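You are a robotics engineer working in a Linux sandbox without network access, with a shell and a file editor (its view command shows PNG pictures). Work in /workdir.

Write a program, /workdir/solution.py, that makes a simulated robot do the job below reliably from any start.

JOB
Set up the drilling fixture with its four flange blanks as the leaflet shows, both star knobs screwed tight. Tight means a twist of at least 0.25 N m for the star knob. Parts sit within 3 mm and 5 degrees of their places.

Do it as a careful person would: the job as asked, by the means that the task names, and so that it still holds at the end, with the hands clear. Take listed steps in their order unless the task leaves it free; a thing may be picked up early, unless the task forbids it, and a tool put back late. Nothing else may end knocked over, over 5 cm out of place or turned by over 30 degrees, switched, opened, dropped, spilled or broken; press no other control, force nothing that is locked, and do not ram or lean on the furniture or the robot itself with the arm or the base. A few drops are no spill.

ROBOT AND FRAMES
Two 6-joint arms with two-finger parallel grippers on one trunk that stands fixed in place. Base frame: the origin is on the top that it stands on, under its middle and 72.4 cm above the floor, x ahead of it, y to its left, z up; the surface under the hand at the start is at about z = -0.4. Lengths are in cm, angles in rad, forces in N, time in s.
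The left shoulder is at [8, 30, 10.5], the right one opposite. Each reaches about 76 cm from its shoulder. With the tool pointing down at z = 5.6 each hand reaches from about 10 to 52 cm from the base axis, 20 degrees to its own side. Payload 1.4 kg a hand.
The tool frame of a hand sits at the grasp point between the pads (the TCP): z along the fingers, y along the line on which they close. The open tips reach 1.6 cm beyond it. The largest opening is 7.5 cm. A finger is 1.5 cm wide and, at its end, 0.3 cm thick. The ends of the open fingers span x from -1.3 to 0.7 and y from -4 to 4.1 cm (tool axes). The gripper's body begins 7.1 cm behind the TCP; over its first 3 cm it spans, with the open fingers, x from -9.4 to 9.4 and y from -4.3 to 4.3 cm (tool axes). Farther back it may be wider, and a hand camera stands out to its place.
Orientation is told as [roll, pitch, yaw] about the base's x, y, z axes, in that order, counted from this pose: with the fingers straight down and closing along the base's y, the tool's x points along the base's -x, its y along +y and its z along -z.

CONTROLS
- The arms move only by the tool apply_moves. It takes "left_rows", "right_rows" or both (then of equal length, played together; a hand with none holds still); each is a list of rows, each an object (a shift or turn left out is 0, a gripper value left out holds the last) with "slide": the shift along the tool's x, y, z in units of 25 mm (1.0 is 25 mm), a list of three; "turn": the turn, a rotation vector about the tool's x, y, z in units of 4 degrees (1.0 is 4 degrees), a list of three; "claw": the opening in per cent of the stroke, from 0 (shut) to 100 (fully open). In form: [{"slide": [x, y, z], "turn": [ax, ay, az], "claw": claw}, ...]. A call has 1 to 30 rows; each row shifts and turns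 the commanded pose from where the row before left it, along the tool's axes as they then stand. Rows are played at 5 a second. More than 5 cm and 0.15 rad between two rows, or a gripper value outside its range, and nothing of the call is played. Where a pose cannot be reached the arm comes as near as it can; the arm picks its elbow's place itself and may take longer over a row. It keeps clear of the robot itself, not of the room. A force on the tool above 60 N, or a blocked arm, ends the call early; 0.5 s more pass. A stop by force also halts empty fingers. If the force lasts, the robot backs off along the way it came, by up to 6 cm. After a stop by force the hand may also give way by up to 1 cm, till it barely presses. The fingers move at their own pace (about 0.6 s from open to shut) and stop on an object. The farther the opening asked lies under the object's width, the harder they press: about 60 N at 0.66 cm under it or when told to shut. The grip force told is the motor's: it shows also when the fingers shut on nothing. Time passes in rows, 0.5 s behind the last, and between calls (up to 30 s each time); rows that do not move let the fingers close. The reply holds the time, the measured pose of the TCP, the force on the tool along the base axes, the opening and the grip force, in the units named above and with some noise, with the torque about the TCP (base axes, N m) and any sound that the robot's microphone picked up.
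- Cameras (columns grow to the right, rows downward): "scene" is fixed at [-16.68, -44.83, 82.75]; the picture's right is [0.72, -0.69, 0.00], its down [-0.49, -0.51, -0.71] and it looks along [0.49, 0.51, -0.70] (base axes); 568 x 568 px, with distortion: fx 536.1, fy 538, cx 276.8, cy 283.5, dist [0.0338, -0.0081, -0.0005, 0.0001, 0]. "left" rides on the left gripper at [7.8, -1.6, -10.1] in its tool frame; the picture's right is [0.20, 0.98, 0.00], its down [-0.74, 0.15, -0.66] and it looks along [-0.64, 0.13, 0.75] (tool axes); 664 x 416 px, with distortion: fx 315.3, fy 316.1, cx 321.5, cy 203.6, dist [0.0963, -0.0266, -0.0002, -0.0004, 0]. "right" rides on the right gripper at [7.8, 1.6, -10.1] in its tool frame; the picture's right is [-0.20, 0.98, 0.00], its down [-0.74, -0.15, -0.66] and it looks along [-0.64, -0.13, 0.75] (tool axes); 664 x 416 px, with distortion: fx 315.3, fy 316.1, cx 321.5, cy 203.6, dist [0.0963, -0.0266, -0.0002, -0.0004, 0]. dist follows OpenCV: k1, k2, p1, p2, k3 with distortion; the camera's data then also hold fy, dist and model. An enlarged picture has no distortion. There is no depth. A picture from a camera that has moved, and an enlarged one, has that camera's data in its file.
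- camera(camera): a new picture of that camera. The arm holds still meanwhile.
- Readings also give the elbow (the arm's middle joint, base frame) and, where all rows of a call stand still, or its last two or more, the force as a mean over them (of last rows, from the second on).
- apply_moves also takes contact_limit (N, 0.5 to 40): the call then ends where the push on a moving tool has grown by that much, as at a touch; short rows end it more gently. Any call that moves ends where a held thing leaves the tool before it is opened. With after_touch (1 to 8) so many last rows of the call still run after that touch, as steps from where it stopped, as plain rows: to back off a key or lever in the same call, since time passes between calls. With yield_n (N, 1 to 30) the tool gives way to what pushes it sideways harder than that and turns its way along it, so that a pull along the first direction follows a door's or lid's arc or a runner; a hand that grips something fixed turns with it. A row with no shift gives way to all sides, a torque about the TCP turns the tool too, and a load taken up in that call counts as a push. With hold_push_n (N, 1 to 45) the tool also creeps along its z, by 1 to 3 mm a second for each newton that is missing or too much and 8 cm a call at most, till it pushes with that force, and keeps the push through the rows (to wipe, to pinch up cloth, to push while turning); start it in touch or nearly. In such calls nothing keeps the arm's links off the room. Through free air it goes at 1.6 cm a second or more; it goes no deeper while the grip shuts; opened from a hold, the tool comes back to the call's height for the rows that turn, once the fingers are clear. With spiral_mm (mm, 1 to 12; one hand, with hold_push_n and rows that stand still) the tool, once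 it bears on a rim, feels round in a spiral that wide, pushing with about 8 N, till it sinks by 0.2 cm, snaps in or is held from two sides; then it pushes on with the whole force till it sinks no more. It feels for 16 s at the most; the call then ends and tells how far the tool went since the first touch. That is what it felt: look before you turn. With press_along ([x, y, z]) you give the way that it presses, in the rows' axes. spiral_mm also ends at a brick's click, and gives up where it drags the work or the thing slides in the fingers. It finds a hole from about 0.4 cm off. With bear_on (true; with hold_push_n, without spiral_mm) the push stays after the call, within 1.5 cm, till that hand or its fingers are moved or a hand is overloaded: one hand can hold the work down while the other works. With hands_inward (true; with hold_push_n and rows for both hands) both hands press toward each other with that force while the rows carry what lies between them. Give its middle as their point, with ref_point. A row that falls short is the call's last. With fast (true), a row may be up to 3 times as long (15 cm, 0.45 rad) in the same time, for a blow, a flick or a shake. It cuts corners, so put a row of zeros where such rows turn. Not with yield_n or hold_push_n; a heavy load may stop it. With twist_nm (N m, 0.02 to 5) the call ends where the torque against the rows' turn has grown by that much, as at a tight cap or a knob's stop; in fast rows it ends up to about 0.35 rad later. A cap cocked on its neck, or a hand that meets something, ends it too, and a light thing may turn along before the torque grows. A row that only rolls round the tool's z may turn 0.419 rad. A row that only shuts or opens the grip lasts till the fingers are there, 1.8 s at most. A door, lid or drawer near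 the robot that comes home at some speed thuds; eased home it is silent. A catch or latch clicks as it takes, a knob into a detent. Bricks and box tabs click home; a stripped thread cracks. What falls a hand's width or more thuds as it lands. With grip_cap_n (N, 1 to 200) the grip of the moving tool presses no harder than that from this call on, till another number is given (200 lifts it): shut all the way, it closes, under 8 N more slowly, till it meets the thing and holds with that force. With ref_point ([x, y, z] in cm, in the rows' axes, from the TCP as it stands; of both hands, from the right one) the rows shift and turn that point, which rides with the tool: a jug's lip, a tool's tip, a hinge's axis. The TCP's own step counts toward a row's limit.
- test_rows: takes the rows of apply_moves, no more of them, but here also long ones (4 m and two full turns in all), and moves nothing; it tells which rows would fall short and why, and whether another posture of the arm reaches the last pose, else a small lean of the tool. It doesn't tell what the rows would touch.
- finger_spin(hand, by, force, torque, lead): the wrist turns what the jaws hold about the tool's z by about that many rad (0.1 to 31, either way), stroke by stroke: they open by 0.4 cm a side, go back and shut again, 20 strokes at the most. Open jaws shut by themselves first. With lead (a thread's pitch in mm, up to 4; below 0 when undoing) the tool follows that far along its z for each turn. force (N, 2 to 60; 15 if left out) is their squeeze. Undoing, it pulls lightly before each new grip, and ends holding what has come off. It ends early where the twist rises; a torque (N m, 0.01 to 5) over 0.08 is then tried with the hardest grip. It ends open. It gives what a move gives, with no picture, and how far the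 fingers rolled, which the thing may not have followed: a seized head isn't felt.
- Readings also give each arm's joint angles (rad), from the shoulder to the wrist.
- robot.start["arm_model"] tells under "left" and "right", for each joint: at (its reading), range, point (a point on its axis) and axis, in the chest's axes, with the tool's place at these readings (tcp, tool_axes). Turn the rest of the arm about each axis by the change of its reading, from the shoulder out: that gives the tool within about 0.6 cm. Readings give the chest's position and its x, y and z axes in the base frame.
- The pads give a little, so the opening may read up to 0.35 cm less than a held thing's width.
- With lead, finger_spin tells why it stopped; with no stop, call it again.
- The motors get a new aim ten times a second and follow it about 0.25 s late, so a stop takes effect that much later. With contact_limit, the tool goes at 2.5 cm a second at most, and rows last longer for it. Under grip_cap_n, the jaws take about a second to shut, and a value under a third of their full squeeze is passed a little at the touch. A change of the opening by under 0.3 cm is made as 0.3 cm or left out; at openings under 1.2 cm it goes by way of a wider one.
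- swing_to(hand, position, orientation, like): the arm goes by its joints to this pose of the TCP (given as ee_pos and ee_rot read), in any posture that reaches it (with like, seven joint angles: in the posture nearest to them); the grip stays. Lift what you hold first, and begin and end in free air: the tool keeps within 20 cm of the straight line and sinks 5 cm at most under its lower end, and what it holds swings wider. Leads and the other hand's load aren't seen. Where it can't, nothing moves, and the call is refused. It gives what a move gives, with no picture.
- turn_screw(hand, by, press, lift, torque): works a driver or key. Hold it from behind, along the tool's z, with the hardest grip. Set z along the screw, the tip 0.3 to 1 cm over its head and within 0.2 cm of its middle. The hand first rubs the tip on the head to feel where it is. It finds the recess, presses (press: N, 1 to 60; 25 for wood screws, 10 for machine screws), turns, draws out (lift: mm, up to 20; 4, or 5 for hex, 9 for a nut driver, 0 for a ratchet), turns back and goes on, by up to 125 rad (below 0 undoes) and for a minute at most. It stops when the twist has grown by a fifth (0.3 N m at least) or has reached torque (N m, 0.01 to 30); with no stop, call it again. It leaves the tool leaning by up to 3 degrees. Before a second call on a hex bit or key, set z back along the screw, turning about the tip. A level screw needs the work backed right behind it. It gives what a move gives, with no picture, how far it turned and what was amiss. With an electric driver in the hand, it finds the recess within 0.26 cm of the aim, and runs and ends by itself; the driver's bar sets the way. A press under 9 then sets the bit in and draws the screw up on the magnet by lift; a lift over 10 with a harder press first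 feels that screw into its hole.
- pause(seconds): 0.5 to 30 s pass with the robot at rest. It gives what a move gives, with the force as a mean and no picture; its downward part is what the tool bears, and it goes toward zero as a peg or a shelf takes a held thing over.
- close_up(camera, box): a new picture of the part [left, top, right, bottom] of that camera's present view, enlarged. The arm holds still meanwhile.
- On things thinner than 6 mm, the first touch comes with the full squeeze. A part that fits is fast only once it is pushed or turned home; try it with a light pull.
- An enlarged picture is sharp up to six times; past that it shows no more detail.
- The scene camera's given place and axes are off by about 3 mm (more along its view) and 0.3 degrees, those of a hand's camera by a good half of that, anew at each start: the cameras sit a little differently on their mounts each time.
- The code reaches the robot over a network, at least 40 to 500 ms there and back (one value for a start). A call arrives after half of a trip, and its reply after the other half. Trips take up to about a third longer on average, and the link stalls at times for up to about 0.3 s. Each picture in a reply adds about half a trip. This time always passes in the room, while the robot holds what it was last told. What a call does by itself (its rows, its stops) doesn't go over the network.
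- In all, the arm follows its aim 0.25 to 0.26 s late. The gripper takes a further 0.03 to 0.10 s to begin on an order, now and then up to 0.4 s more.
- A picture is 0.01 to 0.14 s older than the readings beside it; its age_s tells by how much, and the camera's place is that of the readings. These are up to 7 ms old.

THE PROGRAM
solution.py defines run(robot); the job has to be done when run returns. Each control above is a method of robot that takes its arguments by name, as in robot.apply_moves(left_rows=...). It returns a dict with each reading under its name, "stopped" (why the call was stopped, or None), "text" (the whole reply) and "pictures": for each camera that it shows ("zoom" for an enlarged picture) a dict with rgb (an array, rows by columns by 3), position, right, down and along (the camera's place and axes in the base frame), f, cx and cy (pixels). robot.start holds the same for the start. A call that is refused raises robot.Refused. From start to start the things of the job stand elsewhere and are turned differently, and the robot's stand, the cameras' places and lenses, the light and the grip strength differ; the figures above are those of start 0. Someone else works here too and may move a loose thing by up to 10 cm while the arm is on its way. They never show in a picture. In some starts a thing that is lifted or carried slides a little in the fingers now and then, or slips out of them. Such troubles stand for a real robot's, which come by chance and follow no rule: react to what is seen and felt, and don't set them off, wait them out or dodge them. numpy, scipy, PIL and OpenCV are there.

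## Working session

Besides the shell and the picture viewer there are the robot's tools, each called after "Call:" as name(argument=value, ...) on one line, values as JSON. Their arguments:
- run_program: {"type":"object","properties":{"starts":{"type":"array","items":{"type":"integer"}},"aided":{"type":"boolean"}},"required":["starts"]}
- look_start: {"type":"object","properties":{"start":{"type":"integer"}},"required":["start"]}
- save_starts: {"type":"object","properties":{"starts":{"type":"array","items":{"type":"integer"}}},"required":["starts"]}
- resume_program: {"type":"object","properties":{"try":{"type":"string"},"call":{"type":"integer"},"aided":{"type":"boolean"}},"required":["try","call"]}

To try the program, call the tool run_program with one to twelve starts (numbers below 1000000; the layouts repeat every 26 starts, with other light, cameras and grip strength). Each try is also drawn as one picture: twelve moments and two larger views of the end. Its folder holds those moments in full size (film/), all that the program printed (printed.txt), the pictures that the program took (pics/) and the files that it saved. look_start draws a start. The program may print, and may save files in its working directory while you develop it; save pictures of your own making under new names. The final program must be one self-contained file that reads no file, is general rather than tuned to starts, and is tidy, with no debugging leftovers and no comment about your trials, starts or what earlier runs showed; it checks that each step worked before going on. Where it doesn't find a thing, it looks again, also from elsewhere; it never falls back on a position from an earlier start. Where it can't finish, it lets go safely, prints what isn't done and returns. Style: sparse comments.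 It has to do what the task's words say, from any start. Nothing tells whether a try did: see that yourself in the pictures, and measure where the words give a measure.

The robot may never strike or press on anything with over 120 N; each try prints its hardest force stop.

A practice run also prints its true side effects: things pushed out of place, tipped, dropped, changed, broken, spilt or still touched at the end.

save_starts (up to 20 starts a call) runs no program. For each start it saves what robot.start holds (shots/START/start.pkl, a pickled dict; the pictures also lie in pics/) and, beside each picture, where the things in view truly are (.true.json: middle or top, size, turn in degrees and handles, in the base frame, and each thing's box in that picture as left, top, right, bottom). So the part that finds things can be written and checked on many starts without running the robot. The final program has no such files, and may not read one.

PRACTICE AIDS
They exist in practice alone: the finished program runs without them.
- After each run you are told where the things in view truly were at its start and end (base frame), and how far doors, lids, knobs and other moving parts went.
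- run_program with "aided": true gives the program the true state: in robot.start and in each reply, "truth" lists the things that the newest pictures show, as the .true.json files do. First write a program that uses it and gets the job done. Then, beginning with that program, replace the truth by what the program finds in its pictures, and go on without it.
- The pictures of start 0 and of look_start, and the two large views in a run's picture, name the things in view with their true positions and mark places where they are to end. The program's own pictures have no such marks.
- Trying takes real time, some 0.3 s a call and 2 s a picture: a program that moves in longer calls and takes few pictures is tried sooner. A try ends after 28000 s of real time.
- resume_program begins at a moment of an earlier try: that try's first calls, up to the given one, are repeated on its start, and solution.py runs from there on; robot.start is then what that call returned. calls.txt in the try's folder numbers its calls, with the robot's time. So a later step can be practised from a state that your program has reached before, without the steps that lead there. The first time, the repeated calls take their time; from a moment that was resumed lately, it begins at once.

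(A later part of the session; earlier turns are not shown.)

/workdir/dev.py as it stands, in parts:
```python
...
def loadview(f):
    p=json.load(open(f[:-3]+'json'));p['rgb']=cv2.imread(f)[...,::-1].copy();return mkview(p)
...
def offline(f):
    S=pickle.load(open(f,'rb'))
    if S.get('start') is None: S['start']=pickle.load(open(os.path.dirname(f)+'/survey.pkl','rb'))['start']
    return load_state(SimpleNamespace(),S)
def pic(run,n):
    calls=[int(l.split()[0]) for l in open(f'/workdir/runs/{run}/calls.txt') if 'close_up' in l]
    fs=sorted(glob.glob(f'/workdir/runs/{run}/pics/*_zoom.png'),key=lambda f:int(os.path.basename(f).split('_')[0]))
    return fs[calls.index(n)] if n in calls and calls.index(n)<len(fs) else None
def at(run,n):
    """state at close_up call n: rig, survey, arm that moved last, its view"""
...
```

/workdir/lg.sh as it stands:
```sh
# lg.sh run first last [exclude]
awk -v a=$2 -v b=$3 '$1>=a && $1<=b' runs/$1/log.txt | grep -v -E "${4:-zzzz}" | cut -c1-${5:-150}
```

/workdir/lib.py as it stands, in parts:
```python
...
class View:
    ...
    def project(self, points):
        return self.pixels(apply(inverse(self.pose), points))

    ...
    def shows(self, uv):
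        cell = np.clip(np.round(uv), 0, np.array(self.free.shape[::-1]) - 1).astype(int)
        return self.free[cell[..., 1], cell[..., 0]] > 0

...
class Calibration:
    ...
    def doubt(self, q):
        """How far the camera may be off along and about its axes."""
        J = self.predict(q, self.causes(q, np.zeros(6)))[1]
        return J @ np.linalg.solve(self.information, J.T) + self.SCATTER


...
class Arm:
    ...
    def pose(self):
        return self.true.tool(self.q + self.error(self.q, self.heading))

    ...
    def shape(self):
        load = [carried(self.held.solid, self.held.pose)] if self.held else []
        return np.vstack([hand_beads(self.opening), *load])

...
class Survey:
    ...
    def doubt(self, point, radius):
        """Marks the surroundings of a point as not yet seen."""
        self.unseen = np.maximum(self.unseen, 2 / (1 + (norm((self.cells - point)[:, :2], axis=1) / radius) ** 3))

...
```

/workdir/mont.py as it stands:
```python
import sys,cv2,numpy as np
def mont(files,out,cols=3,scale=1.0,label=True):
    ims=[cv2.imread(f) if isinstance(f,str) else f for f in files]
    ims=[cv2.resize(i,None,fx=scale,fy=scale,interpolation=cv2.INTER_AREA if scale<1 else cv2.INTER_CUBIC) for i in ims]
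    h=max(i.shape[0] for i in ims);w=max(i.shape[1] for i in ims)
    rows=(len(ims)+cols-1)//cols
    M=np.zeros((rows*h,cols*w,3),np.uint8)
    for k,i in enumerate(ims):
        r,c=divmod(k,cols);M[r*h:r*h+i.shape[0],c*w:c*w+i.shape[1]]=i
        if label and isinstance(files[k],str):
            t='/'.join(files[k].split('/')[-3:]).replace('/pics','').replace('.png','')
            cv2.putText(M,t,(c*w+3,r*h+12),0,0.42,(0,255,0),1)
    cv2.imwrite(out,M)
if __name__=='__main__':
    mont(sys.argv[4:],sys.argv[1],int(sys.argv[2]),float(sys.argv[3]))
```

Call:
run_program(starts=[44,46,47,48,76,26,27,28,29,30,31,32])

```text
start 44: the program ran to its end; ended at 1318 s after 821 calls; force stops 0; side effects: none; picture: runs/031_start44/film.png
truly, at the start (base frame, cm): locating pin middle [54.4, -4.4, 1.6], turned 52.0 degrees; flange blank middle [26.7, -38.1, 0.9], turned -66.0 degrees; flange blank middle [33.7, -62.9, 0.9], turned -14.0 degrees; locating pin middle [20.2, 10.5, 1.6], turned 144.0 degrees; flange blank middle [54.5, -23.7, 0.9], turned -21.0 degrees; locating pin middle [39.8, -5.2, 1.6], turned -95.0 degrees; flange blank middle [25.0, -53.5, 0.9], turned -86.0 degrees; tooling ball middle [33.8, -7.4, 2.4], turned 30.0 degrees; brass setting puck middle [27.8, -0.2, 1.7], turned 67.0 degrees; lift spring middle [24.2, -18.3, 1.3], turned 81.0 degrees; bridge clamp middle [64.8, -43.0, 0.7], turned -163.0 degrees; thick washer middle [59.0, 17.5, 0.2], turned -64.0 degrees; lift spring middle [6.3, 8.2, 1.3], turned -56.0 degrees; bridge clamp middle [51.2, -51.0, 1.3], turned -87.0 degrees; thick washer middle [54.5, 2.7, 0.2], turned -177.0 degrees; star knob middle [16.5, -7.7, 1.0], turned -132.0 degrees
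truly, at the end (base frame, cm): flange blank middle [44.0, -26.8, 4.1], turned -65.0 degrees; flange blank middle [42.2, -13.0, 4.1], turned 18.0 degrees; flange blank middle [35.0, -28.0, 4.1], turned -35.0 degrees; flange blank middle [33.2, -14.1, 4.1], turned -24.0 degrees; tooling ball middle [34.2, -21.1, 3.2], turned 1.0 degrees; brass setting puck middle [43.1, -19.9, 2.5], turned 20.0 degrees; lift spring middle [39.5, -27.4, 3.5], turned 45.0 degrees; bridge clamp middle [37.7, -13.5, 5.5], turned -173.0 degrees; thick washer middle [37.7, -13.6, 6.8], turned -111.0 degrees; lift spring middle [37.7, -13.6, 3.5], turned 21.0 degrees; bridge clamp middle [39.6, -27.4, 5.5], turned 8.0 degrees; thick washer middle [39.6, -27.5, 6.8], turned 123.0 degrees; star knob middle [39.5, -27.4, 8.4], turned 137.0 degrees; star knob middle [37.7, -13.5, 8.4], turned -145.0 degrees; clamp rest middle [48.0, -51.1, 0.4], turned -87.0 degrees
A star knob is tight at 0.52 N m.
A star knob is tight at 0.60 N m.
real 1894 calls 821 troubles 0 leant 0 blocked 0

start 46: the program ran to its end; ended at 2240 s after 1000 calls; force stops 0; side effects: none; picture: runs/031_start46/film.png
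truly, at the start (base frame, cm): locating pin middle [39.3, 26.7, 1.7], turned -135.0 degrees; flange blank middle [51.9, -34.6, 1.0], turned 180.0 degrees; flange blank middle [24.2, -56.9, 1.0], turned 106.0 degrees; locating pin middle [27.6, 9.2, 1.7], turned -133.0 degrees; flange blank middle [28.6, -39.3, 1.0], turned 113.0 degrees; locating pin middle [10.1, 9.7, 1.7], turned -154.0 degrees; flange blank middle [53.0, -60.5, 1.0], turned -2.0 degrees; tooling ball middle [52.9, 7.3, 0.9], turned -84.0 degrees; brass setting puck middle [33.7, 25.9, 1.8], turned 158.0 degrees; lift spring middle [47.0, -20.3, 1.4], turned 3.0 degrees; bridge clamp middle [13.5, -48.7, 0.8], turned -64.0 degrees; thick washer middle [5.9, -11.2, 0.3], turned -70.0 degrees; lift spring middle [28.3, -4.5, 1.4], turned -176.0 degrees; bridge clamp middle [34.8, -51.0, 0.8], turned -85.0 degrees; thick washer middle [52.9, 14.1, 0.3], turned -104.0 degrees; star knob middle [14.2, -14.2, 1.1], turned 88.0 degrees
truly, at the end (base frame, cm): locating pin middle [32.7, -13.9, 2.5], turned -126.0 degrees; flange blank middle [41.7, -13.4, 4.2], turned -135.0 degrees; locating pin middle [41.7, -13.4, 2.5], turned 158.0 degrees; flange blank middle [33.4, -27.9, 4.2], turned 163.0 degrees; locating pin middle [42.4, -27.4, 2.5], turned 134.0 degrees; flange blank middle [42.4, -27.5, 4.2], turned 130.0 degrees; locating pin middle [33.4, -27.9, 2.5], turned 114.0 degrees; flange blank middle [32.7, -13.9, 4.2], turned 61.0 degrees; tooling ball middle [33.1, -20.8, 3.3], turned 13.0 degrees; brass setting puck middle [42.1, -20.4, 2.6], turned 81.0 degrees; lift spring middle [37.9, -27.6, 3.6], turned 1.0 degrees; bridge clamp middle [37.9, -27.7, 5.6], turned 2.0 degrees; thick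 washer middle [38.0, -27.7, 6.9], turned -117.0 degrees; lift spring middle [37.2, -13.6, 3.6], turned 171.0 degrees; bridge clamp middle [37.1, -13.7, 5.6], turned 2.0 degrees; thick washer middle [37.3, -13.7, 6.9], turned -125.0 degrees
A star knob is tight at 0.58 N m.
A star knob is tight at 0.53 N m.
real 3058 calls 1000 troubles 4 leant 0 blocked 0

start 47: the program ran to its end; ended at 1643 s after 878 calls; force stops 0; side effects: none; picture: runs/031_start47/film.png
truly, at the start (base frame, cm): locating pin middle [21.6, 40.1, 1.7], turned 58.0 degrees; flange blank middle [47.6, -7.1, 1.0], turned -41.0 degrees; locating pin middle [66.0, 40.4, 1.7], turned -78.0 degrees; flange blank middle [31.9, -15.1, 1.0], turned -10.0 degrees; locating pin middle [41.4, 54.7, 1.7], turned -50.0 degrees; flange blank middle [18.2, 1.4, 1.0], turned 127.0 degrees; locating pin middle [31.3, 35.1, 1.7], turned -9.0 degrees; flange blank middle [17.9, -10.2, 1.0], turned -154.0 degrees; tooling ball middle [27.5, 27.0, 2.5], turned -41.0 degrees; brass setting puck middle [28.1, 12.4, 1.8], turned -108.0 degrees; lift spring middle [22.8, 16.8, 1.5], turned 89.0 degrees; bridge clamp middle [29.7, -25.6, 0.8], turned -46.0 degrees; thick washer middle [26.3, 3.3, 0.3], turned -141.0 degrees; lift spring middle [68.2, 45.0, 1.5], turned 73.0 degrees; bridge clamp middle [53.5, -30.1, 0.8], turned 17.0 degrees; thick washer middle [57.7, 51.3, 0.3], turned -136.0 degrees
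truly, at the end (base frame, cm): locating pin middle [44.8, 12.9, 2.5], turned 12.0 degrees; flange blank middle [41.9, -0.9, 4.2], turned -13.0 degrees; locating pin middle [33.2, 1.0, 2.5], turned -138.0 degrees; flange blank middle [33.1, 1.0, 4.2], turned -52.0 degrees; flange blank middle [36.0, 14.7, 4.2], turned 172.0 degrees; flange blank middle [44.8, 12.8, 4.2], turned -64.0 degrees; tooling ball middle [34.6, 7.8, 3.3], turned -42.0 degrees; brass setting puck middle [43.3, 6.0, 2.6], turned -95.0 degrees; lift spring middle [37.5, 0.1, 3.7], turned 57.0 degrees; bridge clamp middle [40.5, 13.7, 5.6], turned -12.0 degrees; thick washer middle [37.5, 0.0, 7.0], turned -141.0 degrees; lift spring middle [40.4, 13.8, 3.7], turned -5.0 degrees; bridge clamp middle [37.5, 0.0, 5.6], turned -12.0 degrees; thick washer middle [40.5, 13.9, 7.0], turned -163.0 degrees; star knob middle [40.4, 13.8, 8.6], turned -166.0 degrees; star knob middle [37.6, 0.1, 8.6], turned -47.0 degrees
A star knob is tight at 0.57 N m.
A star knob is tight at 0.51 N m.
real 2196 calls 878 troubles 0 leant 0 blocked 0

start 48: the program ran to its end; ended at 3021 s after 1003 calls; force stops 0; side effects: none; picture: runs/031_start48/film.png
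truly, at the start (base frame, cm): locating pin middle [45.6, -7.0, 1.4], turned 84.0 degrees; flange blank middle [25.0, -35.1, 0.7], turned 78.0 degrees; flange blank middle [23.1, -59.9, 0.7], turned 177.0 degrees; locating pin middle [29.1, 19.8, 1.4], turned 47.0 degrees; flange blank middle [25.1, -45.0, 0.7], turned -138.0 degrees; locating pin middle [23.6, -22.0, 1.4], turned 87.0 degrees; flange blank middle [31.7, -53.2, 0.7], turned -62.0 degrees; tooling ball middle [35.3, 20.2, 2.2], turned 126.0 degrees; brass setting puck middle [24.7, 5.7, 1.5], turned -13.0 degrees; lift spring middle [5.7, 13.1, 1.1], turned 175.0 degrees; bridge clamp middle [49.6, -63.3, 0.5], turned -20.0 degrees; thick washer middle [21.8, -28.1, 0.0], turned -119.0 degrees; lift spring middle [11.5, -7.2, 1.1], turned 100.0 degrees; bridge clamp middle [51.1, -36.4, 0.5], turned -59.0 degrees; thick washer middle [16.6, -29.0, 0.0], turned -74.0 degrees; star knob middle [15.9, -13.1, 0.8], turned -112.0 degrees
truly, at the end (base frame, cm): locating pin middle [31.3, -30.8, 2.2], turned 68.0 degrees; flange blank middle [25.0, -35.1, 0.7], turned 78.0 degrees; locating pin middle [38.1, -15.6, 2.2], turned 54.0 degrees; flange blank middle [23.1, -59.9, 0.7], turned 177.0 degrees; locating pin middle [29.2, -16.9, 2.2], turned 6.0 degrees; flange blank middle [25.1, -45.0, 0.7], turned -138.0 degrees; locating pin middle [40.2, -29.5, 2.2], turned 71.0 degrees; flange blank middle [31.7, -53.2, 0.7], turned -62.0 degrees; tooling ball middle [30.3, -23.9, 3.0], turned 81.0 degrees; brass setting puck middle [39.1, -22.6, 2.3], turned -59.0 degrees; lift spring middle [33.8, -16.3, 3.3], turned -178.0 degrees; bridge clamp middle [49.6, -63.3, 0.5], turned -20.0 degrees;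 thick washer middle [21.8, -28.1, 0.0], turned -119.0 degrees; lift spring middle [4.3, -7.0, 1.1], turned 103.0 degrees; bridge clamp middle [51.1, -36.4, 0.5], turned -59.0 degrees; thick washer middle [16.6, -29.0, 0.0], turned -74.0 degrees
Stopped: a spring could not be fitted.
Not done: fit 1 x spring, fit 4 x flange, fit 2 x clamp, fit 2 x washer, fit 2 x knob, tighten 2 x knob
real 4115 calls 1003 troubles 16 leant 0 blocked 0

start 76: the program ran to its end; ended at 1783 s after 883 calls; force stops 0; side effects: none; picture: runs/031_start76/film.png
truly, at the start (base frame, cm): flange blank middle [16.2, 25.7, 0.3], turned -133.0 degrees; locating pin middle [47.7, 12.4, 1.0], turned 23.0 degrees; flange blank middle [19.8, 16.4, 0.3], turned -137.0 degrees; locating pin middle [46.2, 24.2, 1.0], turned 27.0 degrees; flange blank middle [7.9, 8.1, 0.3], turned -19.0 degrees; locating pin middle [49.4, 2.6, 1.0], turned -147.0 degrees; flange blank middle [0.8, -10.8, 0.3], turned -154.0 degrees; tooling ball middle [61.9, 35.6, 1.8], turned 177.0 degrees; brass setting puck middle [35.0, 25.8, 1.1], turned 105.0 degrees; lift spring middle [43.9, 43.3, 0.7], turned 143.0 degrees; thick washer middle [64.3, 42.8, -0.4], turned -131.0 degrees; lift spring middle [25.1, 21.4, 0.7], turned -134.0 degrees; bridge clamp middle [-8.6, 17.9, 0.1], turned -123.0 degrees; thick washer middle [60.2, 46.5, -0.4], turned -168.0 degrees; star knob middle [29.9, 38.8, 0.4], turned 179.0 degrees; star knob middle [53.0, 35.3, 0.4], turned -136.0 degrees
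truly, at the end (base frame, cm): locating pin middle [41.0, 9.0, 1.8], turned -77.0 degrees; flange blank middle [35.9, 16.4, 3.5], turned -115.0 degrees; locating pin middle [29.5, 1.1, 1.8], turned -38.0 degrees; flange blank middle [41.0, 9.0, 3.5], turned -94.0 degrees; locating pin middle [24.4, 8.4, 1.8], turned -17.0 degrees; flange blank middle [24.4, 8.4, 3.5], turned -62.0 degrees; flange blank middle [29.5, 1.0, 3.5], turned -53.0 degrees; tooling ball middle [30.2, 12.4, 2.6], turned 146.0 degrees; brass setting puck middle [35.3, 5.0, 1.9], turned 75.0 degrees; lift spring middle [38.5, 12.7, 2.9], turned 104.0 degrees; bridge clamp middle [38.5, 12.7, 4.9], turned 125.0 degrees; thick washer middle [26.9, 4.7, 6.3], turned 153.0 degrees; lift spring middle [27.0, 4.7, 2.9], turned -167.0 degrees; bridge clamp middle [27.0, 4.8, 4.9], turned -56.0 degrees; thick washer middle [38.6, 12.7, 6.3], turned 129.0 degrees; star knob middle [38.5, 12.7, 7.9], turned 118.0 degrees
A star knob is tight at 0.52 N m.
A star knob is tight at 0.58 N m.
real 2547 calls 883 troubles 5 leant 0 blocked 0

start 26: the program ran to its end; ended at 1640 s after 824 calls; force stops 0; side effects: none; picture: runs/031_start26/film.png
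truly, at the start (base frame, cm): locating pin middle [50.4, 10.5, 1.4], turned 160.0 degrees; flange blank middle [11.5, -0.6, 0.7], turned 161.0 degrees; locating pin middle [30.3, 31.0, 1.4], turned -128.0 degrees; flange blank middle [28.1, -28.5, 0.7], turned 54.0 degrees; locating pin middle [36.5, 26.2, 1.4], turned -31.0 degrees; flange blank middle [14.0, 18.2, 0.7], turned 75.0 degrees; locating pin middle [14.1, 35.1, 1.4], turned 143.0 degrees; flange blank middle [25.5, -12.8, 0.7], turned -48.0 degrees; tooling ball middle [44.4, 55.7, 2.2], turned 151.0 degrees; brass setting puck middle [46.8, -4.1, 1.5], turned -139.0 degrees; lift spring middle [43.8, 25.1, 1.1], turned -43.0 degrees; bridge clamp middle [45.1, -29.0, 0.5], turned 86.0 degrees; thick washer middle [57.3, 35.8, 0.0], turned -159.0 degrees; lift spring middle [27.1, 38.0, 1.1], turned 179.0 degrees; bridge clamp middle [7.8, -10.9, 0.5], turned 112.0 degrees; thick washer middle [19.0, 24.2, 0.0], turned 125.0 degrees
truly, at the end (base frame, cm): locating pin middle [31.7, 18.2, 2.2], turned 160.0 degrees; flange blank middle [28.7, 4.5, 3.9], turned -153.0 degrees; flange blank middle [37.5, 2.5, 3.9], turned 86.0 degrees; locating pin middle [40.5, 16.2, 2.2], turned 42.0 degrees; flange blank middle [40.5, 16.2, 3.9], turned 91.0 degrees; flange blank middle [31.7, 18.2, 3.9], turned -2.0 degrees; tooling ball middle [30.2, 11.3, 3.0], turned 91.0 degrees; brass setting puck middle [39.0, 9.4, 2.3], turned -138.0 degrees; lift spring middle [33.2, 3.5, 3.3], turned -87.0 degrees; bridge clamp middle [33.1, 3.5, 5.3], turned -13.0 degrees; thick washer middle [33.1, 3.5, 6.7], turned 171.0 degrees; lift spring middle [36.1, 17.2, 3.3], turned 134.0 degrees; bridge clamp middle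 [36.2, 17.2, 5.3], turned 167.0 degrees; thick washer middle [36.1, 17.2, 6.7], turned 81.0 degrees; star knob middle [33.1, 3.5, 8.3], turned 11.0 degrees; star knob middle [36.2, 17.2, 8.3], turned 130.0 degrees
A star knob is tight at 0.56 N m.
A star knob is tight at 0.54 N m.
real 2226 calls 824 troubles 2 leant 0 blocked 0

start 27: the program ran to its end; ended at 1407 s after 765 calls; force stops 0; side effects: none; picture: runs/031_start27/film.png
truly, at the start (base frame, cm): locating pin middle [50.8, 28.0, 1.5], turned 96.0 degrees; flange blank middle [51.3, -16.4, 0.7], turned -105.0 degrees; locating pin middle [45.8, -4.5, 1.5], turned 137.0 degrees; flange blank middle [8.5, -14.0, 0.7], turned -7.0 degrees; locating pin middle [44.1, 7.5, 1.5], turned -89.0 degrees; flange blank middle [18.4, -34.7, 0.7], turned -153.0 degrees; flange blank middle [39.0, -43.7, 0.7], turned -36.0 degrees; tooling ball middle [20.8, -10.5, 0.7], turned 8.0 degrees; brass setting puck middle [14.6, 14.8, 1.6], turned -155.0 degrees; lift spring middle [15.9, 22.9, 1.2], turned -136.0 degrees; bridge clamp middle [30.1, -31.4, 0.6], turned 177.0 degrees; thick washer middle [18.4, -13.8, 0.0], turned -156.0 degrees; lift spring middle [11.9, -1.3, 1.2], turned -7.0 degrees; bridge clamp middle [52.0, -40.4, 0.7], turned -1.0 degrees; thick washer middle [47.3, 1.5, 0.0], turned 7.0 degrees; star knob middle [23.9, 10.6, 0.8], turned -121.0 degrees
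truly, at the end (base frame, cm): locating pin middle [38.5, -2.3, 2.3], turned 128.0 degrees; flange blank middle [38.5, -2.3, 3.9], turned -60.0 degrees; flange blank middle [29.6, -3.3, 3.9], turned 86.0 degrees; locating pin middle [31.1, -17.3, 2.3], turned -147.0 degrees; flange blank middle [40.0, -16.3, 3.9], turned -37.0 degrees; flange blank middle [31.1, -17.3, 3.9], turned -21.0 degrees; tooling ball middle [30.4, -10.3, 3.0], turned -31.0 degrees; brass setting puck middle [39.3, -9.3, 2.4], turned 160.0 degrees; lift spring middle [34.1, -2.8, 3.4], turned 164.0 degrees; bridge clamp middle [34.0, -2.9, 5.3], turned -174.0 degrees; thick washer middle [34.0, -2.8, 6.7], turned 145.0 degrees; lift spring middle [35.6, -16.7, 3.4], turned -50.0 degrees; bridge clamp middle [35.5, -16.8, 5.3], turned 6.0 degrees; thick washer middle [35.6, -16.8, 6.7], turned -53.0 degrees; star knob middle [35.6, -16.7, 8.3], turned 166.0 degrees; star knob middle [34.1, -2.8, 8.3], turned -134.0 degrees
A star knob is tight at 0.61 N m.
A star knob is tight at 0.59 N m.
real 1987 calls 765 troubles 0 leant 0 blocked 0

start 28: the program ran to its end; ended at 1564 s after 844 calls; force stops 0; side effects: none; picture: runs/031_start28/film.png
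truly, at the start (base frame, cm): locating pin middle [41.7, 50.3, 1.7], turned 62.0 degrees; flange blank middle [15.0, -12.1, 0.9], turned 110.0 degrees; locating pin middle [24.4, 5.9, 1.7], turned -72.0 degrees; flange blank middle [33.4, -11.1, 0.9], turned -116.0 degrees; locating pin middle [36.2, 39.1, 1.7], turned -125.0 degrees; flange blank middle [15.3, 3.1, 0.9], turned 132.0 degrees; locating pin middle [40.9, 27.2, 1.7], turned 12.0 degrees; tooling ball middle [53.2, 20.1, 2.4], turned 165.0 degrees; brass setting puck middle [60.4, 47.1, 1.8], turned 78.0 degrees; lift spring middle [61.8, 24.9, 1.4], turned -42.0 degrees; bridge clamp middle [28.6, -37.2, 0.8], turned 143.0 degrees; thick washer middle [26.5, 20.1, 0.2], turned -35.0 degrees; lift spring middle [30.7, 43.7, 1.4], turned -48.0 degrees; bridge clamp middle [50.0, -5.8, 0.8], turned 88.0 degrees; thick washer middle [36.6, 52.1, 0.2], turned 79.0 degrees; star knob middle [27.8, 35.8, 1.0], turned -36.0 degrees
truly, at the end (base frame, cm): locating pin middle [44.5, 13.3, 2.5], turned 46.0 degrees; flange blank middle [35.8, 15.4, 4.1], turned 171.0 degrees; flange blank middle [41.4, -0.3, 4.1], turned -130.0 degrees; locating pin middle [35.8, 15.4, 2.5], turned -155.0 degrees; flange blank middle [44.5, 13.3, 4.1], turned -139.0 degrees; locating pin middle [32.6, 1.7, 2.5], turned -3.0 degrees; flange blank middle [32.6, 1.7, 4.1], turned -10.0 degrees; tooling ball middle [34.2, 8.5, 3.2], turned 150.0 degrees; brass setting puck middle [43.0, 6.5, 2.6], turned 18.0 degrees; lift spring middle [37.1, 0.7, 3.6], turned -86.0 degrees; bridge clamp middle [36.9, 0.7, 5.6], turned 167.0 degrees; thick washer middle [37.0, 0.7, 6.9], turned -16.0 degrees; lift spring middle [40.2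, 14.3, 3.6], turned -106.0 degrees; bridge clamp middle [40.2, 14.3, 5.6], turned -13.0 degrees; thick washer middle [40.2, 14.3, 6.9], turned 32.0 degrees; star knob middle [40.2, 14.3, 8.5], turned -118.0 degrees
A star knob is tight at 0.55 N m.
A star knob is tight at 0.58 N m.
real 2144 calls 844 troubles 0 leant 0 blocked 0

start 29: the program ran to its end; ended at 1512 s after 875 calls; force stops 0; side effects: none; picture: runs/031_start29/film.png
truly, at the start (base frame, cm): locating pin middle [5.4, 13.5, 1.5], turned -35.0 degrees; flange blank middle [26.9, -47.3, 0.8], turned -8.0 degrees; locating pin middle [16.2, 24.5, 1.5], turned 120.0 degrees; flange blank middle [42.4, -55.3, 0.8], turned 156.0 degrees; locating pin middle [28.2, 8.4, 1.5], turned -77.0 degrees; flange blank middle [38.9, -44.6, 0.8], turned 6.0 degrees; locating pin middle [46.2, 27.5, 1.3], turned 97.0 degrees; flange blank middle [14.3, -24.1, 0.8], turned 118.0 degrees; tooling ball middle [40.0, 3.8, 2.3], turned -37.0 degrees; brass setting puck middle [24.5, -23.4, 1.0], turned -83.0 degrees; lift spring middle [27.1, 13.8, 1.3], turned 151.0 degrees; bridge clamp middle [55.9, -42.8, 1.2], turned 33.0 degrees; thick washer middle [35.2, 3.5, 0.1], turned 171.0 degrees; lift spring middle [16.9, -11.5, 1.3], turned 51.0 degrees; bridge clamp middle [49.4, -21.6, 0.6], turned 86.0 degrees; star knob middle [48.5, 19.3, 0.9], turned -38.0 degrees
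truly, at the end (base frame, cm): 
A star knob is tight at 0.55 N m.
A star knob is tight at 0.52 N m.
real 2166 calls 875 troubles 2 leant 0 blocked 0

start 30: the program ran to its end; ended at 1517 s after 851 calls; force stops 0; side effects: none; picture: runs/031_start30/film.png
truly, at the start (base frame, cm): locating pin middle [50.6, 14.0, 1.2], turned 129.0 degrees; flange blank middle [49.6, -6.8, 0.5], turned 123.0 degrees; locating pin middle [29.5, 37.3, 1.2], turned -109.0 degrees; flange blank middle [23.6, -14.8, 0.5], turned 9.0 degrees; locating pin middle [24.9, 31.6, 1.2], turned 179.0 degrees; flange blank middle [17.1, -6.2, 0.5], turned -23.0 degrees; locating pin middle [18.4, 14.5, 1.2], turned -178.0 degrees; tooling ball middle [51.2, 23.9, 2.0], turned -177.0 degrees; brass setting puck middle [30.1, 22.8, 1.3], turned -96.0 degrees; lift spring middle [20.8, 43.3, 0.9], turned 134.0 degrees; bridge clamp middle [8.9, -2.9, 0.3], turned 77.0 degrees; thick washer middle [36.9, 48.7, -0.2], turned 163.0 degrees; lift spring middle [47.3, 5.5, 0.9], turned 33.0 degrees; bridge clamp middle [54.8, -20.9, 0.3], turned -24.0 degrees; thick washer middle [51.5, 28.7, -0.2], turned -79.0 degrees; star knob middle [30.9, 53.6, 0.6], turned -71.0 degrees
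truly, at the end (base frame, cm): locating pin middle [29.9, 12.4, 2.0], turned 133.0 degrees; flange blank middle [29.7, -1.7, 3.7], turned 95.0 degrees; flange blank middle [29.9, 12.4, 3.7], turned 69.0 degrees; flange blank middle [38.9, 12.3, 3.7], turned 10.0 degrees; flange blank middle [38.7, -1.8, 3.7], turned -146.0 degrees; tooling ball middle [29.8, 5.3, 2.8], turned -61.0 degrees; brass setting puck middle [38.8, 5.2, 2.1], turned -111.0 degrees; lift spring middle [34.4, 12.3, 3.1], turned 56.0 degrees; bridge clamp middle [34.5, 12.3, 5.1], turned 179.0 degrees; thick washer middle [34.4, 12.2, 6.4], turned 130.0 degrees; lift spring middle [34.3, -1.7, 3.1], turned 19.0 degrees; bridge clamp middle [34.2, -1.8, 5.1], turned -1.0 degrees; thick washer middle [34.2, -1.7, 6.4], turned -38.0 degrees; star knob middle [34.4, 12.3, 8.0], turned -160.0 degrees; star knob middle [34.2, -1.7, 8.0], turned 95.0 degrees; locator stand middle [40.6, 34.2, 0.4], turned -91.0 degrees
A star knob is tight at 0.56 N m.
A star knob is tight at 0.58 N m.
real 2185 calls 851 troubles 3 leant 0 blocked 0

start 31: the program ran to its end; ended at 1443 s after 766 calls; force stops 0; side effects: none; picture: runs/031_start31/film.png
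truly, at the start (base frame, cm): flange blank middle [4.0, -49.9, 0.7], turned 62.0 degrees; locating pin middle [36.4, 2.3, 1.1], turned 79.0 degrees; locating pin middle [48.0, -9.4, 1.4], turned -172.0 degrees; flange blank middle [23.0, -37.2, 0.7], turned -101.0 degrees; locating pin middle [27.9, 12.0, 1.1], turned 28.0 degrees; flange blank middle [46.9, -23.1, 0.7], turned 94.0 degrees; tooling ball middle [43.9, -1.5, 2.2], turned -162.0 degrees; brass setting puck middle [39.6, -27.6, 1.5], turned -83.0 degrees; lift spring middle [58.6, 5.6, 1.1], turned 117.0 degrees; bridge clamp middle [42.2, -55.0, 0.5], turned -154.0 degrees; thick washer middle [50.8, 1.5, 0.0], turned 127.0 degrees; lift spring middle [27.3, 7.2, 1.1], turned 7.0 degrees; bridge clamp middle [26.3, -58.8, 0.5], turned 21.0 degrees; thick washer middle [20.1, -0.9, 0.0], turned 29.0 degrees; star knob middle [27.1, 18.6, 0.8], turned 144.0 degrees; star knob middle [42.3, 30.6, 0.8], turned 22.0 degrees
truly, at the end (base frame, cm): flange blank middle [25.5, -21.2, 3.9], turned 151.0 degrees; flange blank middle [34.4, -22.1, 3.9], turned -55.0 degrees; flange blank middle [35.9, -8.2, 3.9], turned -40.0 degrees; flange blank middle [26.9, -7.2, 3.9], turned 52.0 degrees; tooling ball middle [26.2, -14.2, 3.0], turned -161.0 degrees; brass setting puck middle [35.2, -15.1, 2.3], turned -36.0 degrees; lift spring middle [31.5, -7.6, 3.3], turned 105.0 degrees; bridge clamp middle [29.9, -21.7, 5.3], turned 174.0 degrees; thick washer middle [30.0, -21.6, 6.6], turned 98.0 degrees; lift spring middle [30.0, -21.7, 3.3], turned -33.0 degrees; bridge clamp middle [31.4, -7.7, 5.3], turned -6.0 degrees; thick washer middle [31.5, -7.7, 6.6], turned -43.0 degrees; star knob middle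 [30.0, -21.6, 8.2], turned 70.0 degrees; star knob middle [31.4, -7.7, 8.2], turned -52.0 degrees; clamp rest middle [37.4, -42.5, 0.2], turned -96.0 degrees
A star knob is tight at 0.53 N m.
A star knob is tight at 0.57 N m.
real 2143 calls 766 troubles 0 leant 0 blocked 0

start 32: the program ran to its end; ended at 939 s after 535 calls; force stops 0; side effects: none; picture: runs/031_start32/film.png
truly, at the start (base frame, cm): locating pin middle [20.4, 6.6, 0.9], turned 147.0 degrees; flange blank middle [35.8, -58.0, 0.1], turned -91.0 degrees; locating pin middle [31.8, -5.4, 0.9], turned 130.0 degrees; flange blank middle [52.8, -30.4, 0.1], turned -69.0 degrees; locating pin middle [38.6, 25.5, 0.9], turned 32.0 degrees; flange blank middle [20.7, -35.2, 0.1], turned -131.0 degrees; locating pin middle [54.0, -15.8, 0.9], turned 46.0 degrees; flange blank middle [44.3, -47.7, 0.1], turned -63.0 degrees; tooling ball middle [57.2, -21.9, 1.6], turned -95.0 degrees; brass setting puck middle [46.0, 22.8, 1.0], turned 128.0 degrees; lift spring middle [23.8, -14.1, 0.6], turned -1.0 degrees; bridge clamp middle [70.1, -45.4, 0.0], turned 112.0 degrees; thick washer middle [27.3, -18.4, -0.6], turned -153.0 degrees; lift spring middle [47.8, -1.8, 0.6], turned 97.0 degrees; bridge clamp middle [34.1, -39.8, 0.0], turned -97.0 degrees; thick washer middle [27.9, 15.8, -0.6], turned 62.0 degrees
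truly, at the end (base frame, cm): locating pin middle [45.8, -24.2, 1.7], turned 57.0 degrees; flange blank middle [37.0, -26.2, 3.3], turned -22.0 degrees; locating pin middle [42.5, -10.5, 1.7], turned 167.0 degrees; flange blank middle [42.5, -10.6, 3.3], turned 7.0 degrees; locating pin middle [33.8, -12.6, 1.7], turned 48.0 degrees; flange blank middle [33.8, -12.6, 3.3], turned -42.0 degrees; locating pin middle [37.0, -26.2, 1.7], turned 45.0 degrees; flange blank middle [45.7, -24.1, 3.3], turned -46.0 degrees; tooling ball middle [35.5, -19.4, 2.4], turned -78.0 degrees; brass setting puck middle [44.2, -17.3, 1.8], turned 83.0 degrees; lift spring middle [41.4, -25.1, 2.8], turned -64.0 degrees; bridge clamp middle [70.4, -38.9, 0.3], turned 109.0 degrees; thick washer middle [27.3, -18.4, -0.6], turned -153.0 degrees; lift spring middle [38.2, -11.5, 2.8], turned 145.0 degrees; bridge clamp middle [41.4, -25.2, 4.8], turned 14.0 degrees; thick washer middle [27.9, 15.8, -0.6], turned 62.0 degrees
Stopped: a clamp could not be fitted.
Not done: fit 1 x clamp, fit 2 x washer, fit 2 x knob, tighten 2 x knob
real 1534 calls 535 troubles 4 leant 0 blocked 0
```

```bash
cd /workdir; grep -E "PICK|PRINT|spot" runs/031_start48/log.txt | tail -32 | cut -c1-130; echo; grep -E "PICK|PRINT|spot|note" runs/031_start32/log.txt | tail -52 | cut -c1-120
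```

```text
512 1366s PICK spring right 4.3 -6.4 1. ; lean 38 w 2.2 price 19.2 -> 7. 0. 1.5;
517 1387s   spot spring 0.66 1.00 moved -1.03 0.8 0.63; tilt 3 low 0.48
517 1387s PRINT Trying again: no spring can be taken to its place
574 1580s PICK spring right 33.3 -16.8 3.2; lean 7 w 2.2 price 1.1 -> 7. 0. 1.5;
578 1596s   spot spring 0.41 0.55 moved -0.15 0.49 0.08; tilt 4 low 2.23
578 1596s PRINT Trying again: the spring is not where it was
632 1779s PICK spring right 33. -3.3 0.7; lean -113 w 2.2 price 108.6 -> -32.3 -7.5 -0.8;
635 1800s   spot spring 0.44 0.86 moved -0.05 0.71 0.15; tilt 100 low 0.27
638 1803s   spot spring 0.32 0.89 moved -0.18 0.1 -0.14; tilt 110 low -0.06
639 1807s PRINT Trying again: the spring is not where it was
698 2002s PICK spring right 41.8 -1.6 0.7; lean 82 w 2.2 price 109.7 -> -27.6 -8.2 -0.8;
701 2011s   spot spring 0.12 0.53 moved 0.24 0.05 0. ; tilt 86 low 0.18
701 2011s PRINT Trying again: the spring is not where it was
756 2193s PICK spring right 4.2 -6.5 1. ; lean 38 w 2.2 price 17.2 -> 7. 0. 1.5;
760 2212s   spot spring 0.67 1.00 moved -0.96 0.93 0.5 ; tilt 3 low 0.47
760 2212s PRINT Trying again: no spring can be taken to its place
814 2383s PICK spring right 33.4 -15.5 4.3; lean -38 w 2.2 price 12.3 -> 7. 0. 1.5;
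816 2390s   spot spring 0.53 0.58 moved 0.07 -0.23 -0.03; tilt 86 low 3.76
819 2393s   spot spring 0.28 0.52 moved 0.09 0.12 -0.14; tilt 83 low 3.56
820 2399s PRINT Trying again: the spring is not where it was
877 2590s PICK spring right 33.9 -15.5 3.9; lean -38 w 2.2 price 23.2 -> 7. 0. 1.5;
881 2615s   spot spring 0.25 0.40 moved -0.03 -0.1 -0.01; tilt 92 low 3.49
881 2615s PRINT Trying again: the spring is not where it was
939 2813s PICK spring right 30.7 15.9 0.4; lean 82 w 2.2 price 81.6 -> -19.3 -7.3 -0.8;
941 2825s   spot spring 0.62 0.54 moved -0.36 0.03 0.09; tilt 91 low 0.07
941 2825s PRINT Trying again: no spring can be taken to its place
998 3001s PICK spring right 37.6 -21.9 4.6; lean 105 w 2.2 price 28.3 -> -34.4 -13. -0.8;
1001 3010s   spot spring 0.31 0.44 moved -0.08 -0.45 0.13; tilt 90 low 4.34
1001 3010s PRINT Trying again: the spring is not where it was
1001 3010s PRINT Stopped: a spring could not be fitted.
1001 3010s PRINT Not done: fit 1 x spring, fit 4 x flange, fit 2 x clamp, fit 2 x washer, fit 2 x knob, tighten 2 x knob
1003 3020s PRINT real 4115 calls 1003 troubles 16 leant 0 blocked 0

475 751s   spot clamp 0.87 1.00 moved -0.12 -0.34 0.03; tilt 1 low 0.02
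477 753s   spot clamp 0.86 1.00 moved 0.03 0.37 -0.21; tilt 1 low -0.19
482 762s PRINT Trying again: the right arm fell short (stopped in row 5 (right hand): the held thing left the tool; the 
486 766s   note 57. -17. 16.; []
486 766s PICK clamp right 69.7 -39.6 0.6; lean 180 w 2.2 price 112.8 -> -23.6 -10.5 -0.5;
488 775s   spot clamp 0.76 0.65 moved 0.66 0.6 0.07; tilt 90 low -0.26
488 775s PICK clamp right 70.4 -39. 0.6; lean 22 w 2.2 price 54.5 -> -22.3 -18.5 -0.5;
490 784s   spot clamp 0.71 0.90 moved -0.67 -0.21 -0.07; tilt 90 low -0.26
490 784s PICK clamp right 69.7 -39.3 0.5; lean 172 w 2.2 price 219.7 -> -30. -18.9 -0.5;
492 791s   spot clamp 0.84 1.00 moved 0.92 0.56 0.23; tilt 90 low -0.07
492 791s PICK clamp right 70.6 -38.7 0.6; lean 30 w 2.2 price 54.7 -> -19. -17.6 -0.5;
494 798s   spot clamp 0.68 0.81 moved -0.99 -0.22 -0.32; tilt 90 low -0.35
494 798s PICK clamp right 69.6 -38.9 0.5; lean 172 w 2.2 price 144.9 -> -21.3 -16.1 -0.5;
496 806s   spot clamp 0.82 1.00 moved 0.85 -0.13 0.2 ; tilt 90 low -0.17
496 806s PICK clamp right 70.5 -39. 0.5; lean 30 w 2.2 price 54.8 -> -21.9 -19.4 -0.5;
498 814s   spot clamp 0.70 0.79 moved -0.85 0.13 -0.2 ; tilt 90 low -0.34
498 814s PICK clamp right 69.7 -38.9 0.5; lean 172 w 2.2 price 176.3 -> -28.4 -15.3 -0.5;
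500 821s   spot clamp 0.84 1.00 moved 0.82 -0.17 0.09; tilt 90 low -0.28
500 821s PICK clamp right 70.5 -39.1 0.5; lean 30 w 2.2 price 54.8 -> -22.8 -17.7 -0.5;
502 829s   spot clamp 0.71 0.77 moved -0.8 0.19 -0.07; tilt 90 low -0.32
502 829s PICK clamp right 69.7 -38.9 0.5; lean 172 w 2.2 price 162.3 -> -29.2 -16.4 -0.5;
504 836s   spot clamp 0.85 1.00 moved 0.89 -0.1 0.28; tilt 90 low -0.08
504 836s PICK clamp right 70.6 -39. 0.6; lean 30 w 2.2 price 54.8 -> -24.5 -12.2 -0.5;
506 844s   spot clamp 0.66 0.82 moved -0.9 0.09 -0.25; tilt 90 low -0.29
506 844s PICK clamp right 69.7 -38.9 0.5; lean 172 w 2.2 price 143.7 -> -22.5 -14.2 -0.5;
508 851s   spot clamp 0.84 1.00 moved 0.88 -0.15 0.2 ; tilt 90 low -0.13
508 851s PICK clamp right 70.5 -39. 0.6; lean 30 w 2.2 price 54.7 -> -27.2 -16.6 -0.5;
510 859s   spot clamp 0.69 0.80 moved -0.86 0.13 -0.22; tilt 90 low -0.31
510 859s PICK clamp right 69.7 -38.9 0.5; lean -173 w 2.2 price 130.3 -> -28.7 -14.9 -0.5;
512 867s   spot clamp 0.79 0.64 moved 0.82 0.26 0.17; tilt 90 low -0.21
512 867s PICK clamp right 70.5 -38.7 0.6; lean 22 w 2.2 price 54.5 -> -25.7 -12. -0.5;
514 875s   spot clamp 0.72 0.90 moved -0.77 -0.59 -0.09; tilt 90 low -0.23
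514 875s PRINT Trying again: no clamp can be taken to its place
516 875s   note -91. 69. 109.; ['clamp']
517 875s   note -91. 69. 109.; ['clamp']
518 875s   note -91. 69. 109.; ['clamp']
519 875s   note -91. 69. 109.; ['clamp']
521 889s   note 60. -27. 23.; ['clamp']
523 893s   note 50. -21. 26.; []
523 893s PICK clamp right 69.7 -38.9 0.5; lean 172 w 2.2 price 126.5 -> -27.1 -11.5 -0.5;
525 903s   spot clamp 0.82 1.00 moved 0.79 -0.08 -0.08; tilt 90 low -0.23
525 903s PICK clamp right 70.5 -39. 0.5; lean 30 w 2.2 price 54.9 -> -22.1 -12.1 -0.5;
527 910s   spot clamp 0.67 0.80 moved -0.8 0.18 -0.13; tilt 90 low -0.34
527 910s PICK clamp right 69.7 -38.8 0.5; lean 172 w 2.2 price 174.6 -> -31.5 -16.2 -0.5;
529 918s   spot clamp 0.84 1.00 moved 0.82 -0.19 0.17; tilt 90 low -0.20
529 918s PICK clamp right 70.5 -39. 0.5; lean 30 w 2.2 price 55.0 -> -29.2 -14.1 -0.5;
531 926s   spot clamp 0.68 0.85 moved -0.78 0.17 -0.17; tilt 90 low -0.34
531 926s PICK clamp right 69.7 -38.9 0.5; lean -173 w 2.2 price 128.3 -> -26.1 -11.8 -0.5;
533 933s   spot clamp 0.80 0.63 moved 0.82 0.3 0.16; tilt 90 low -0.21
533 933s PRINT Stopped: a clamp could not be fitted.
533 933s PRINT Not done: fit 1 x clamp, fit 2 x washer, fit 2 x knob, tighten 2 x knob
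535 939s PRINT real 1534 calls 535 troubles 4 leant 0 blocked 0
```

```bash
cd /workdir && cat ov.py; python ov.py 031_start32 475 500; ./lg.sh 031_start32 470 490 zz 170
```

```text
# ov.py dir first last [pattern]: montage of the overlays
import sys,glob,cv2,os
from mont import mont
F=[f for f in sorted(glob.glob(f'runs/{sys.argv[1]}/ov/*{sys.argv[4] if len(sys.argv)>4 else ""}.jpg')) if int(sys.argv[2])<=int(os.path.basename(f)[:4])<=int(sys.argv[3])]
I=[cv2.imread(f) for f in F];I=[cv2.resize(i,None,fx=240/i.shape[0],fy=240/i.shape[0],interpolation=cv2.INTER_AREA) for i in I]
import numpy as np
rows=[[]]
for i in I:
    if sum(j.shape[1] for j in rows[-1])+i.shape[1]>1700: rows.append([])
    rows[-1].append(i)
W=max(sum(j.shape[1] for j in r) for r in rows)
cv2.imwrite('/tmp/a.png',np.vstack([np.hstack(r+[np.zeros((240,W-sum(j.shape[1] for j in r),3),np.uint8)]) for r in rows]))
472 745s     plate 0.73 279 corr 0.3 1. 0.2;
473 745s   DONE clamp 0.80 0.76 -0.8 -0.2 0.6 -0.2 0.3 0.1;
473 745s PICK clamp right 69.6 -45.5 0.2; lean 45 w 2.6 price 30.5 -> -18.8 -18.2 -0.8;
474 751s   travel right lag -4. 27. -19. -15. -16. -17.;
475 751s   spot clamp 0.87 1.00 moved -0.12 -0.34 0.03; tilt 1 low 0.02
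477 753s   spot clamp 0.86 1.00 moved 0.03 0.37 -0.21; tilt 1 low -0.19
478 756s   settle -0.5 0.2 -0.1 0.1 0.1 -0. ;
481 759s   held 0.72 0.61 change -1.6 -0. -0.8 0.3 -0.2 -0.7; vs plan -0.4 -0. -1.2; open 2.79
482 762s STOP stopped in row 5 (right hand): the held thing left the tool; the commanded pose is now the measured one
482 762s PRINT Trying again: the right arm fell short (stopped in row 5 (right hand): the held thing left the tool; the commanded pose is now the measured one)
485 766s   travel right lag -1. 2. 3. -8. -1. 2.;
486 766s   note 57. -17. 16.; []
486 766s PICK clamp right 69.7 -39.6 0.6; lean 180 w 2.2 price 112.8 -> -23.6 -10.5 -0.5;
487 775s   travel right lag -5. 28. -8. 12. 14. 13.;
488 775s   spot clamp 0.76 0.65 moved 0.66 0.6 0.07; tilt 90 low -0.26
488 775s PICK clamp right 70.4 -39. 0.6; lean 22 w 2.2 price 54.5 -> -22.3 -18.5 -0.5;
489 784s   travel right lag -4. 15. -5. -0. -9. -17.;
490 784s   spot clamp 0.71 0.90 moved -0.67 -0.21 -0.07; tilt 90 low -0.26
490 784s PICK clamp right 69.7 -39.3 0.5; lean 172 w 2.2 price 219.7 -> -30. -18.9 -0.5;
```

View /tmp/a.png

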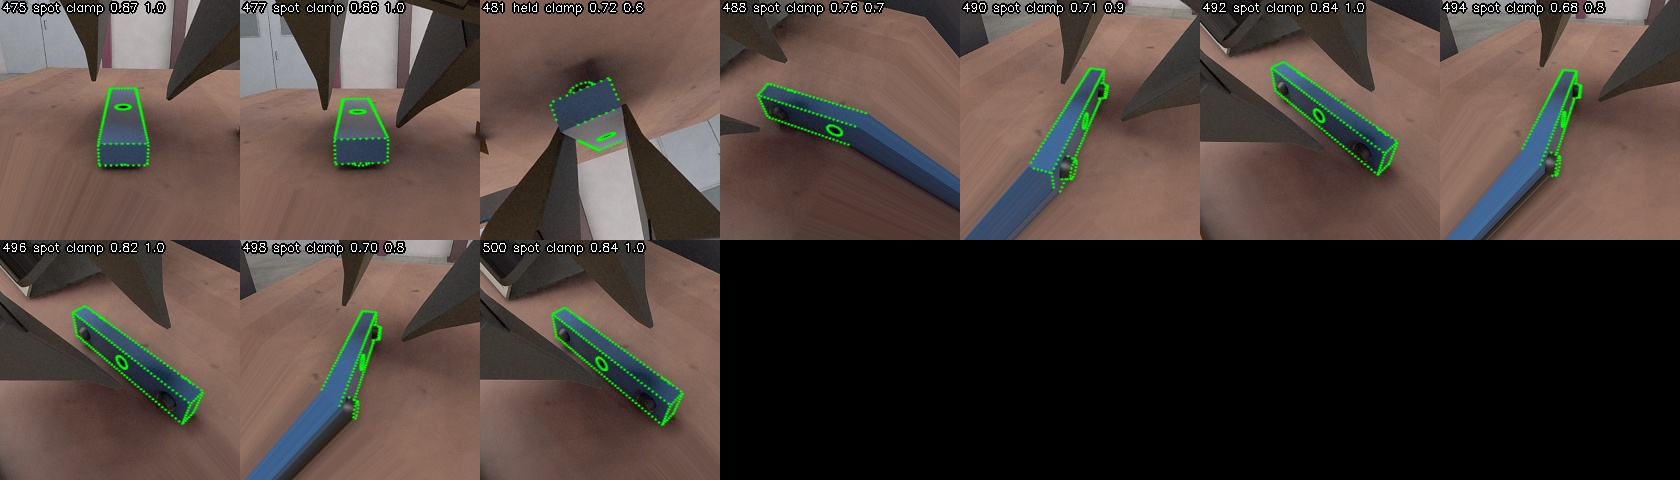

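```bash
cd /workdir && grep -E "PICK|PRINT|spot" runs/031_start48/log.txt | grep -A12 -m1 "PICK spring" | cut -c1-130; cat > t_a.py <<'EOF'
from dev import *
rig,s,a,v=at('031_start48',517)
room=rig.room
print('origin',room.origin,'plate',room.plate[:3,3],[x.calibration.values[:3] for x in rig.arms])
cam=a.pose()@a.calibration.mount;D=a.calibration.doubt(a.q);print('q',a.q,'doubt',np.sqrt(np.diag(cam[:3,:3]@D[:3,:3]@cam[:3,:3].T)))
for x in rig.arms: print(np.sqrt(np.diag(np.linalg.inv(x.calibration.information)))[:3])
f=[c for c in range(400,512) if pic('031_start48',c)]
ims=[]
for c in f:
    w=loadview(pic('031_start48',c))
    if w.pose[2,3]<60 and w.shows(w.project(np.array([4.3,-7,1.]))) and w.rgb.shape[1]>w.rgb.shape[0]: ims.append(cv2.resize(w.rgb[...,::-1],(560,350)))
ims=ims[:2]+[cv2.resize(v.rgb[...,::-1],(350,350))]
cv2.imwrite('/tmp/a.png',np.hstack(ims))
for r in sorted(glob.glob('runs/031_*')):
    rig,s=offline(r+'/state.pkl');print(r[-2:],rig.room.origin.round(1),[x.calibration.values[:3].round(1) for x in rig.arms])
EOF
python t_a.py
```

```text
239 495s PICK spring right 11.2 -6.8 1. ; lean 7 w 2.2 price 0.1 -> 7. 0. 1.5;
242 503s   spot spring 0.04 1.00 moved 0.31 0.02 0.05; tilt 9 low -0.04
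242 503s PRINT Trying again: the spring is not where it was
242 503s PICK spring left 4. 14.7 1.2; lean 30 w 2.2 price 1.3 -> -7. 0. 1.5;
247 523s   spot spring 0.65 1.00 moved 1.06 -1.67 -0.07; tilt 5 low 0.08
249 527s   spot spring 0.67 1.00 moved -0.22 -0.14 -0.11; tilt 8 low -0.05
253 534s PRINT Trying again: the spring cannot be set down as it is held
259 547s   spot spring 0.67 1.00 moved -0.09 0.11 0.03; tilt 4 low 0.24
259 547s PICK spring right 15.6 -1.9 1.3; lean 7 w 2.2 price 0.2 -> -7. 0. 1.5;
263 563s   spot spring 0.73 1.00 moved -0.14 0.87 0.21; tilt 2 low 0.46
265 566s   spot spring 0.68 1.00 moved -0.04 -0.02 0.07; tilt 2 low 0.53
289 602s PICK spring right 4.2 -6.5 1.1; lean 38 w 2.2 price 17.0 -> 7. 0. 1.5;
291 611s   spot spring 0.62 1.00 moved -1.11 1.25 0.34; tilt 3 low 0.35
origin [ 0.297  0.443 -0.247] plate [ 34.611 -22.787   1.709] [array([-0.104,  0.2  , -0.149]), array([ 0.705,  0.679, -0.36 ])]
q [ 1.421 -0.459  2.464  0.68   0.487  0.759] doubt [0.088 0.1   0.068]
[0.16  0.13  0.188]
[0.056 0.061 0.106]
26 [-0.3  0.2  0.1] [array([-1. ,  0.4, -0. ]), array([0.4, 0. , 0.1])]
27 [-0.4  0.2  0. ] [array([-1.1, -0.1,  0.2]), array([0.6, 0.5, 0. ])]
28 [-0.6  0.7 -0.5] [array([-2. ,  0.5, -0.3]), array([ 0.9,  0.9, -0.7])]
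29 [ 0.4  0.3 -0.8] [array([ 0.2,  0.3, -0.7]), array([ 0.8,  0.3, -1. ])]
30 [-1.1 -0.5 -0.2] [array([-1.5, -0.3, -0.2]), array([-0.6, -0.6, -0.2])]
31 [ 0.2 -0.2  0.2] [array([ 1.1, -0.2,  0.1]), array([-0.6, -0.2,  0.4])]
32 [-0.7 -0.2  0.1] [array([-1.5, -0.5,  0.1]), array([0.3, 0. , 0.2])]
44 [-0.3  0.5 -0.5] [array([-0.1,  0.4, -0.4]), array([-0.3,  0.8, -0.4])]
46 [-0.4 -0.2 -0.9] [array([-1.6, -0.2, -0.8]), array([ 1.1, -0.1, -0.9])]
47 [-0.1 -0.5 -0.2] [array([-0.2, -0.6, -0.3]), array([ 0.1, -0.2, -0.3])]
48 [ 0.3  0.4 -0.2] [array([-0.1,  0.2, -0.1]), array([ 0.7,  0.7, -0.4])]
76 [-0.5  0.3  0.5] [array([0.7, 0.3, 0.3]), array([-1.7,  0.5,  1. ])]
```

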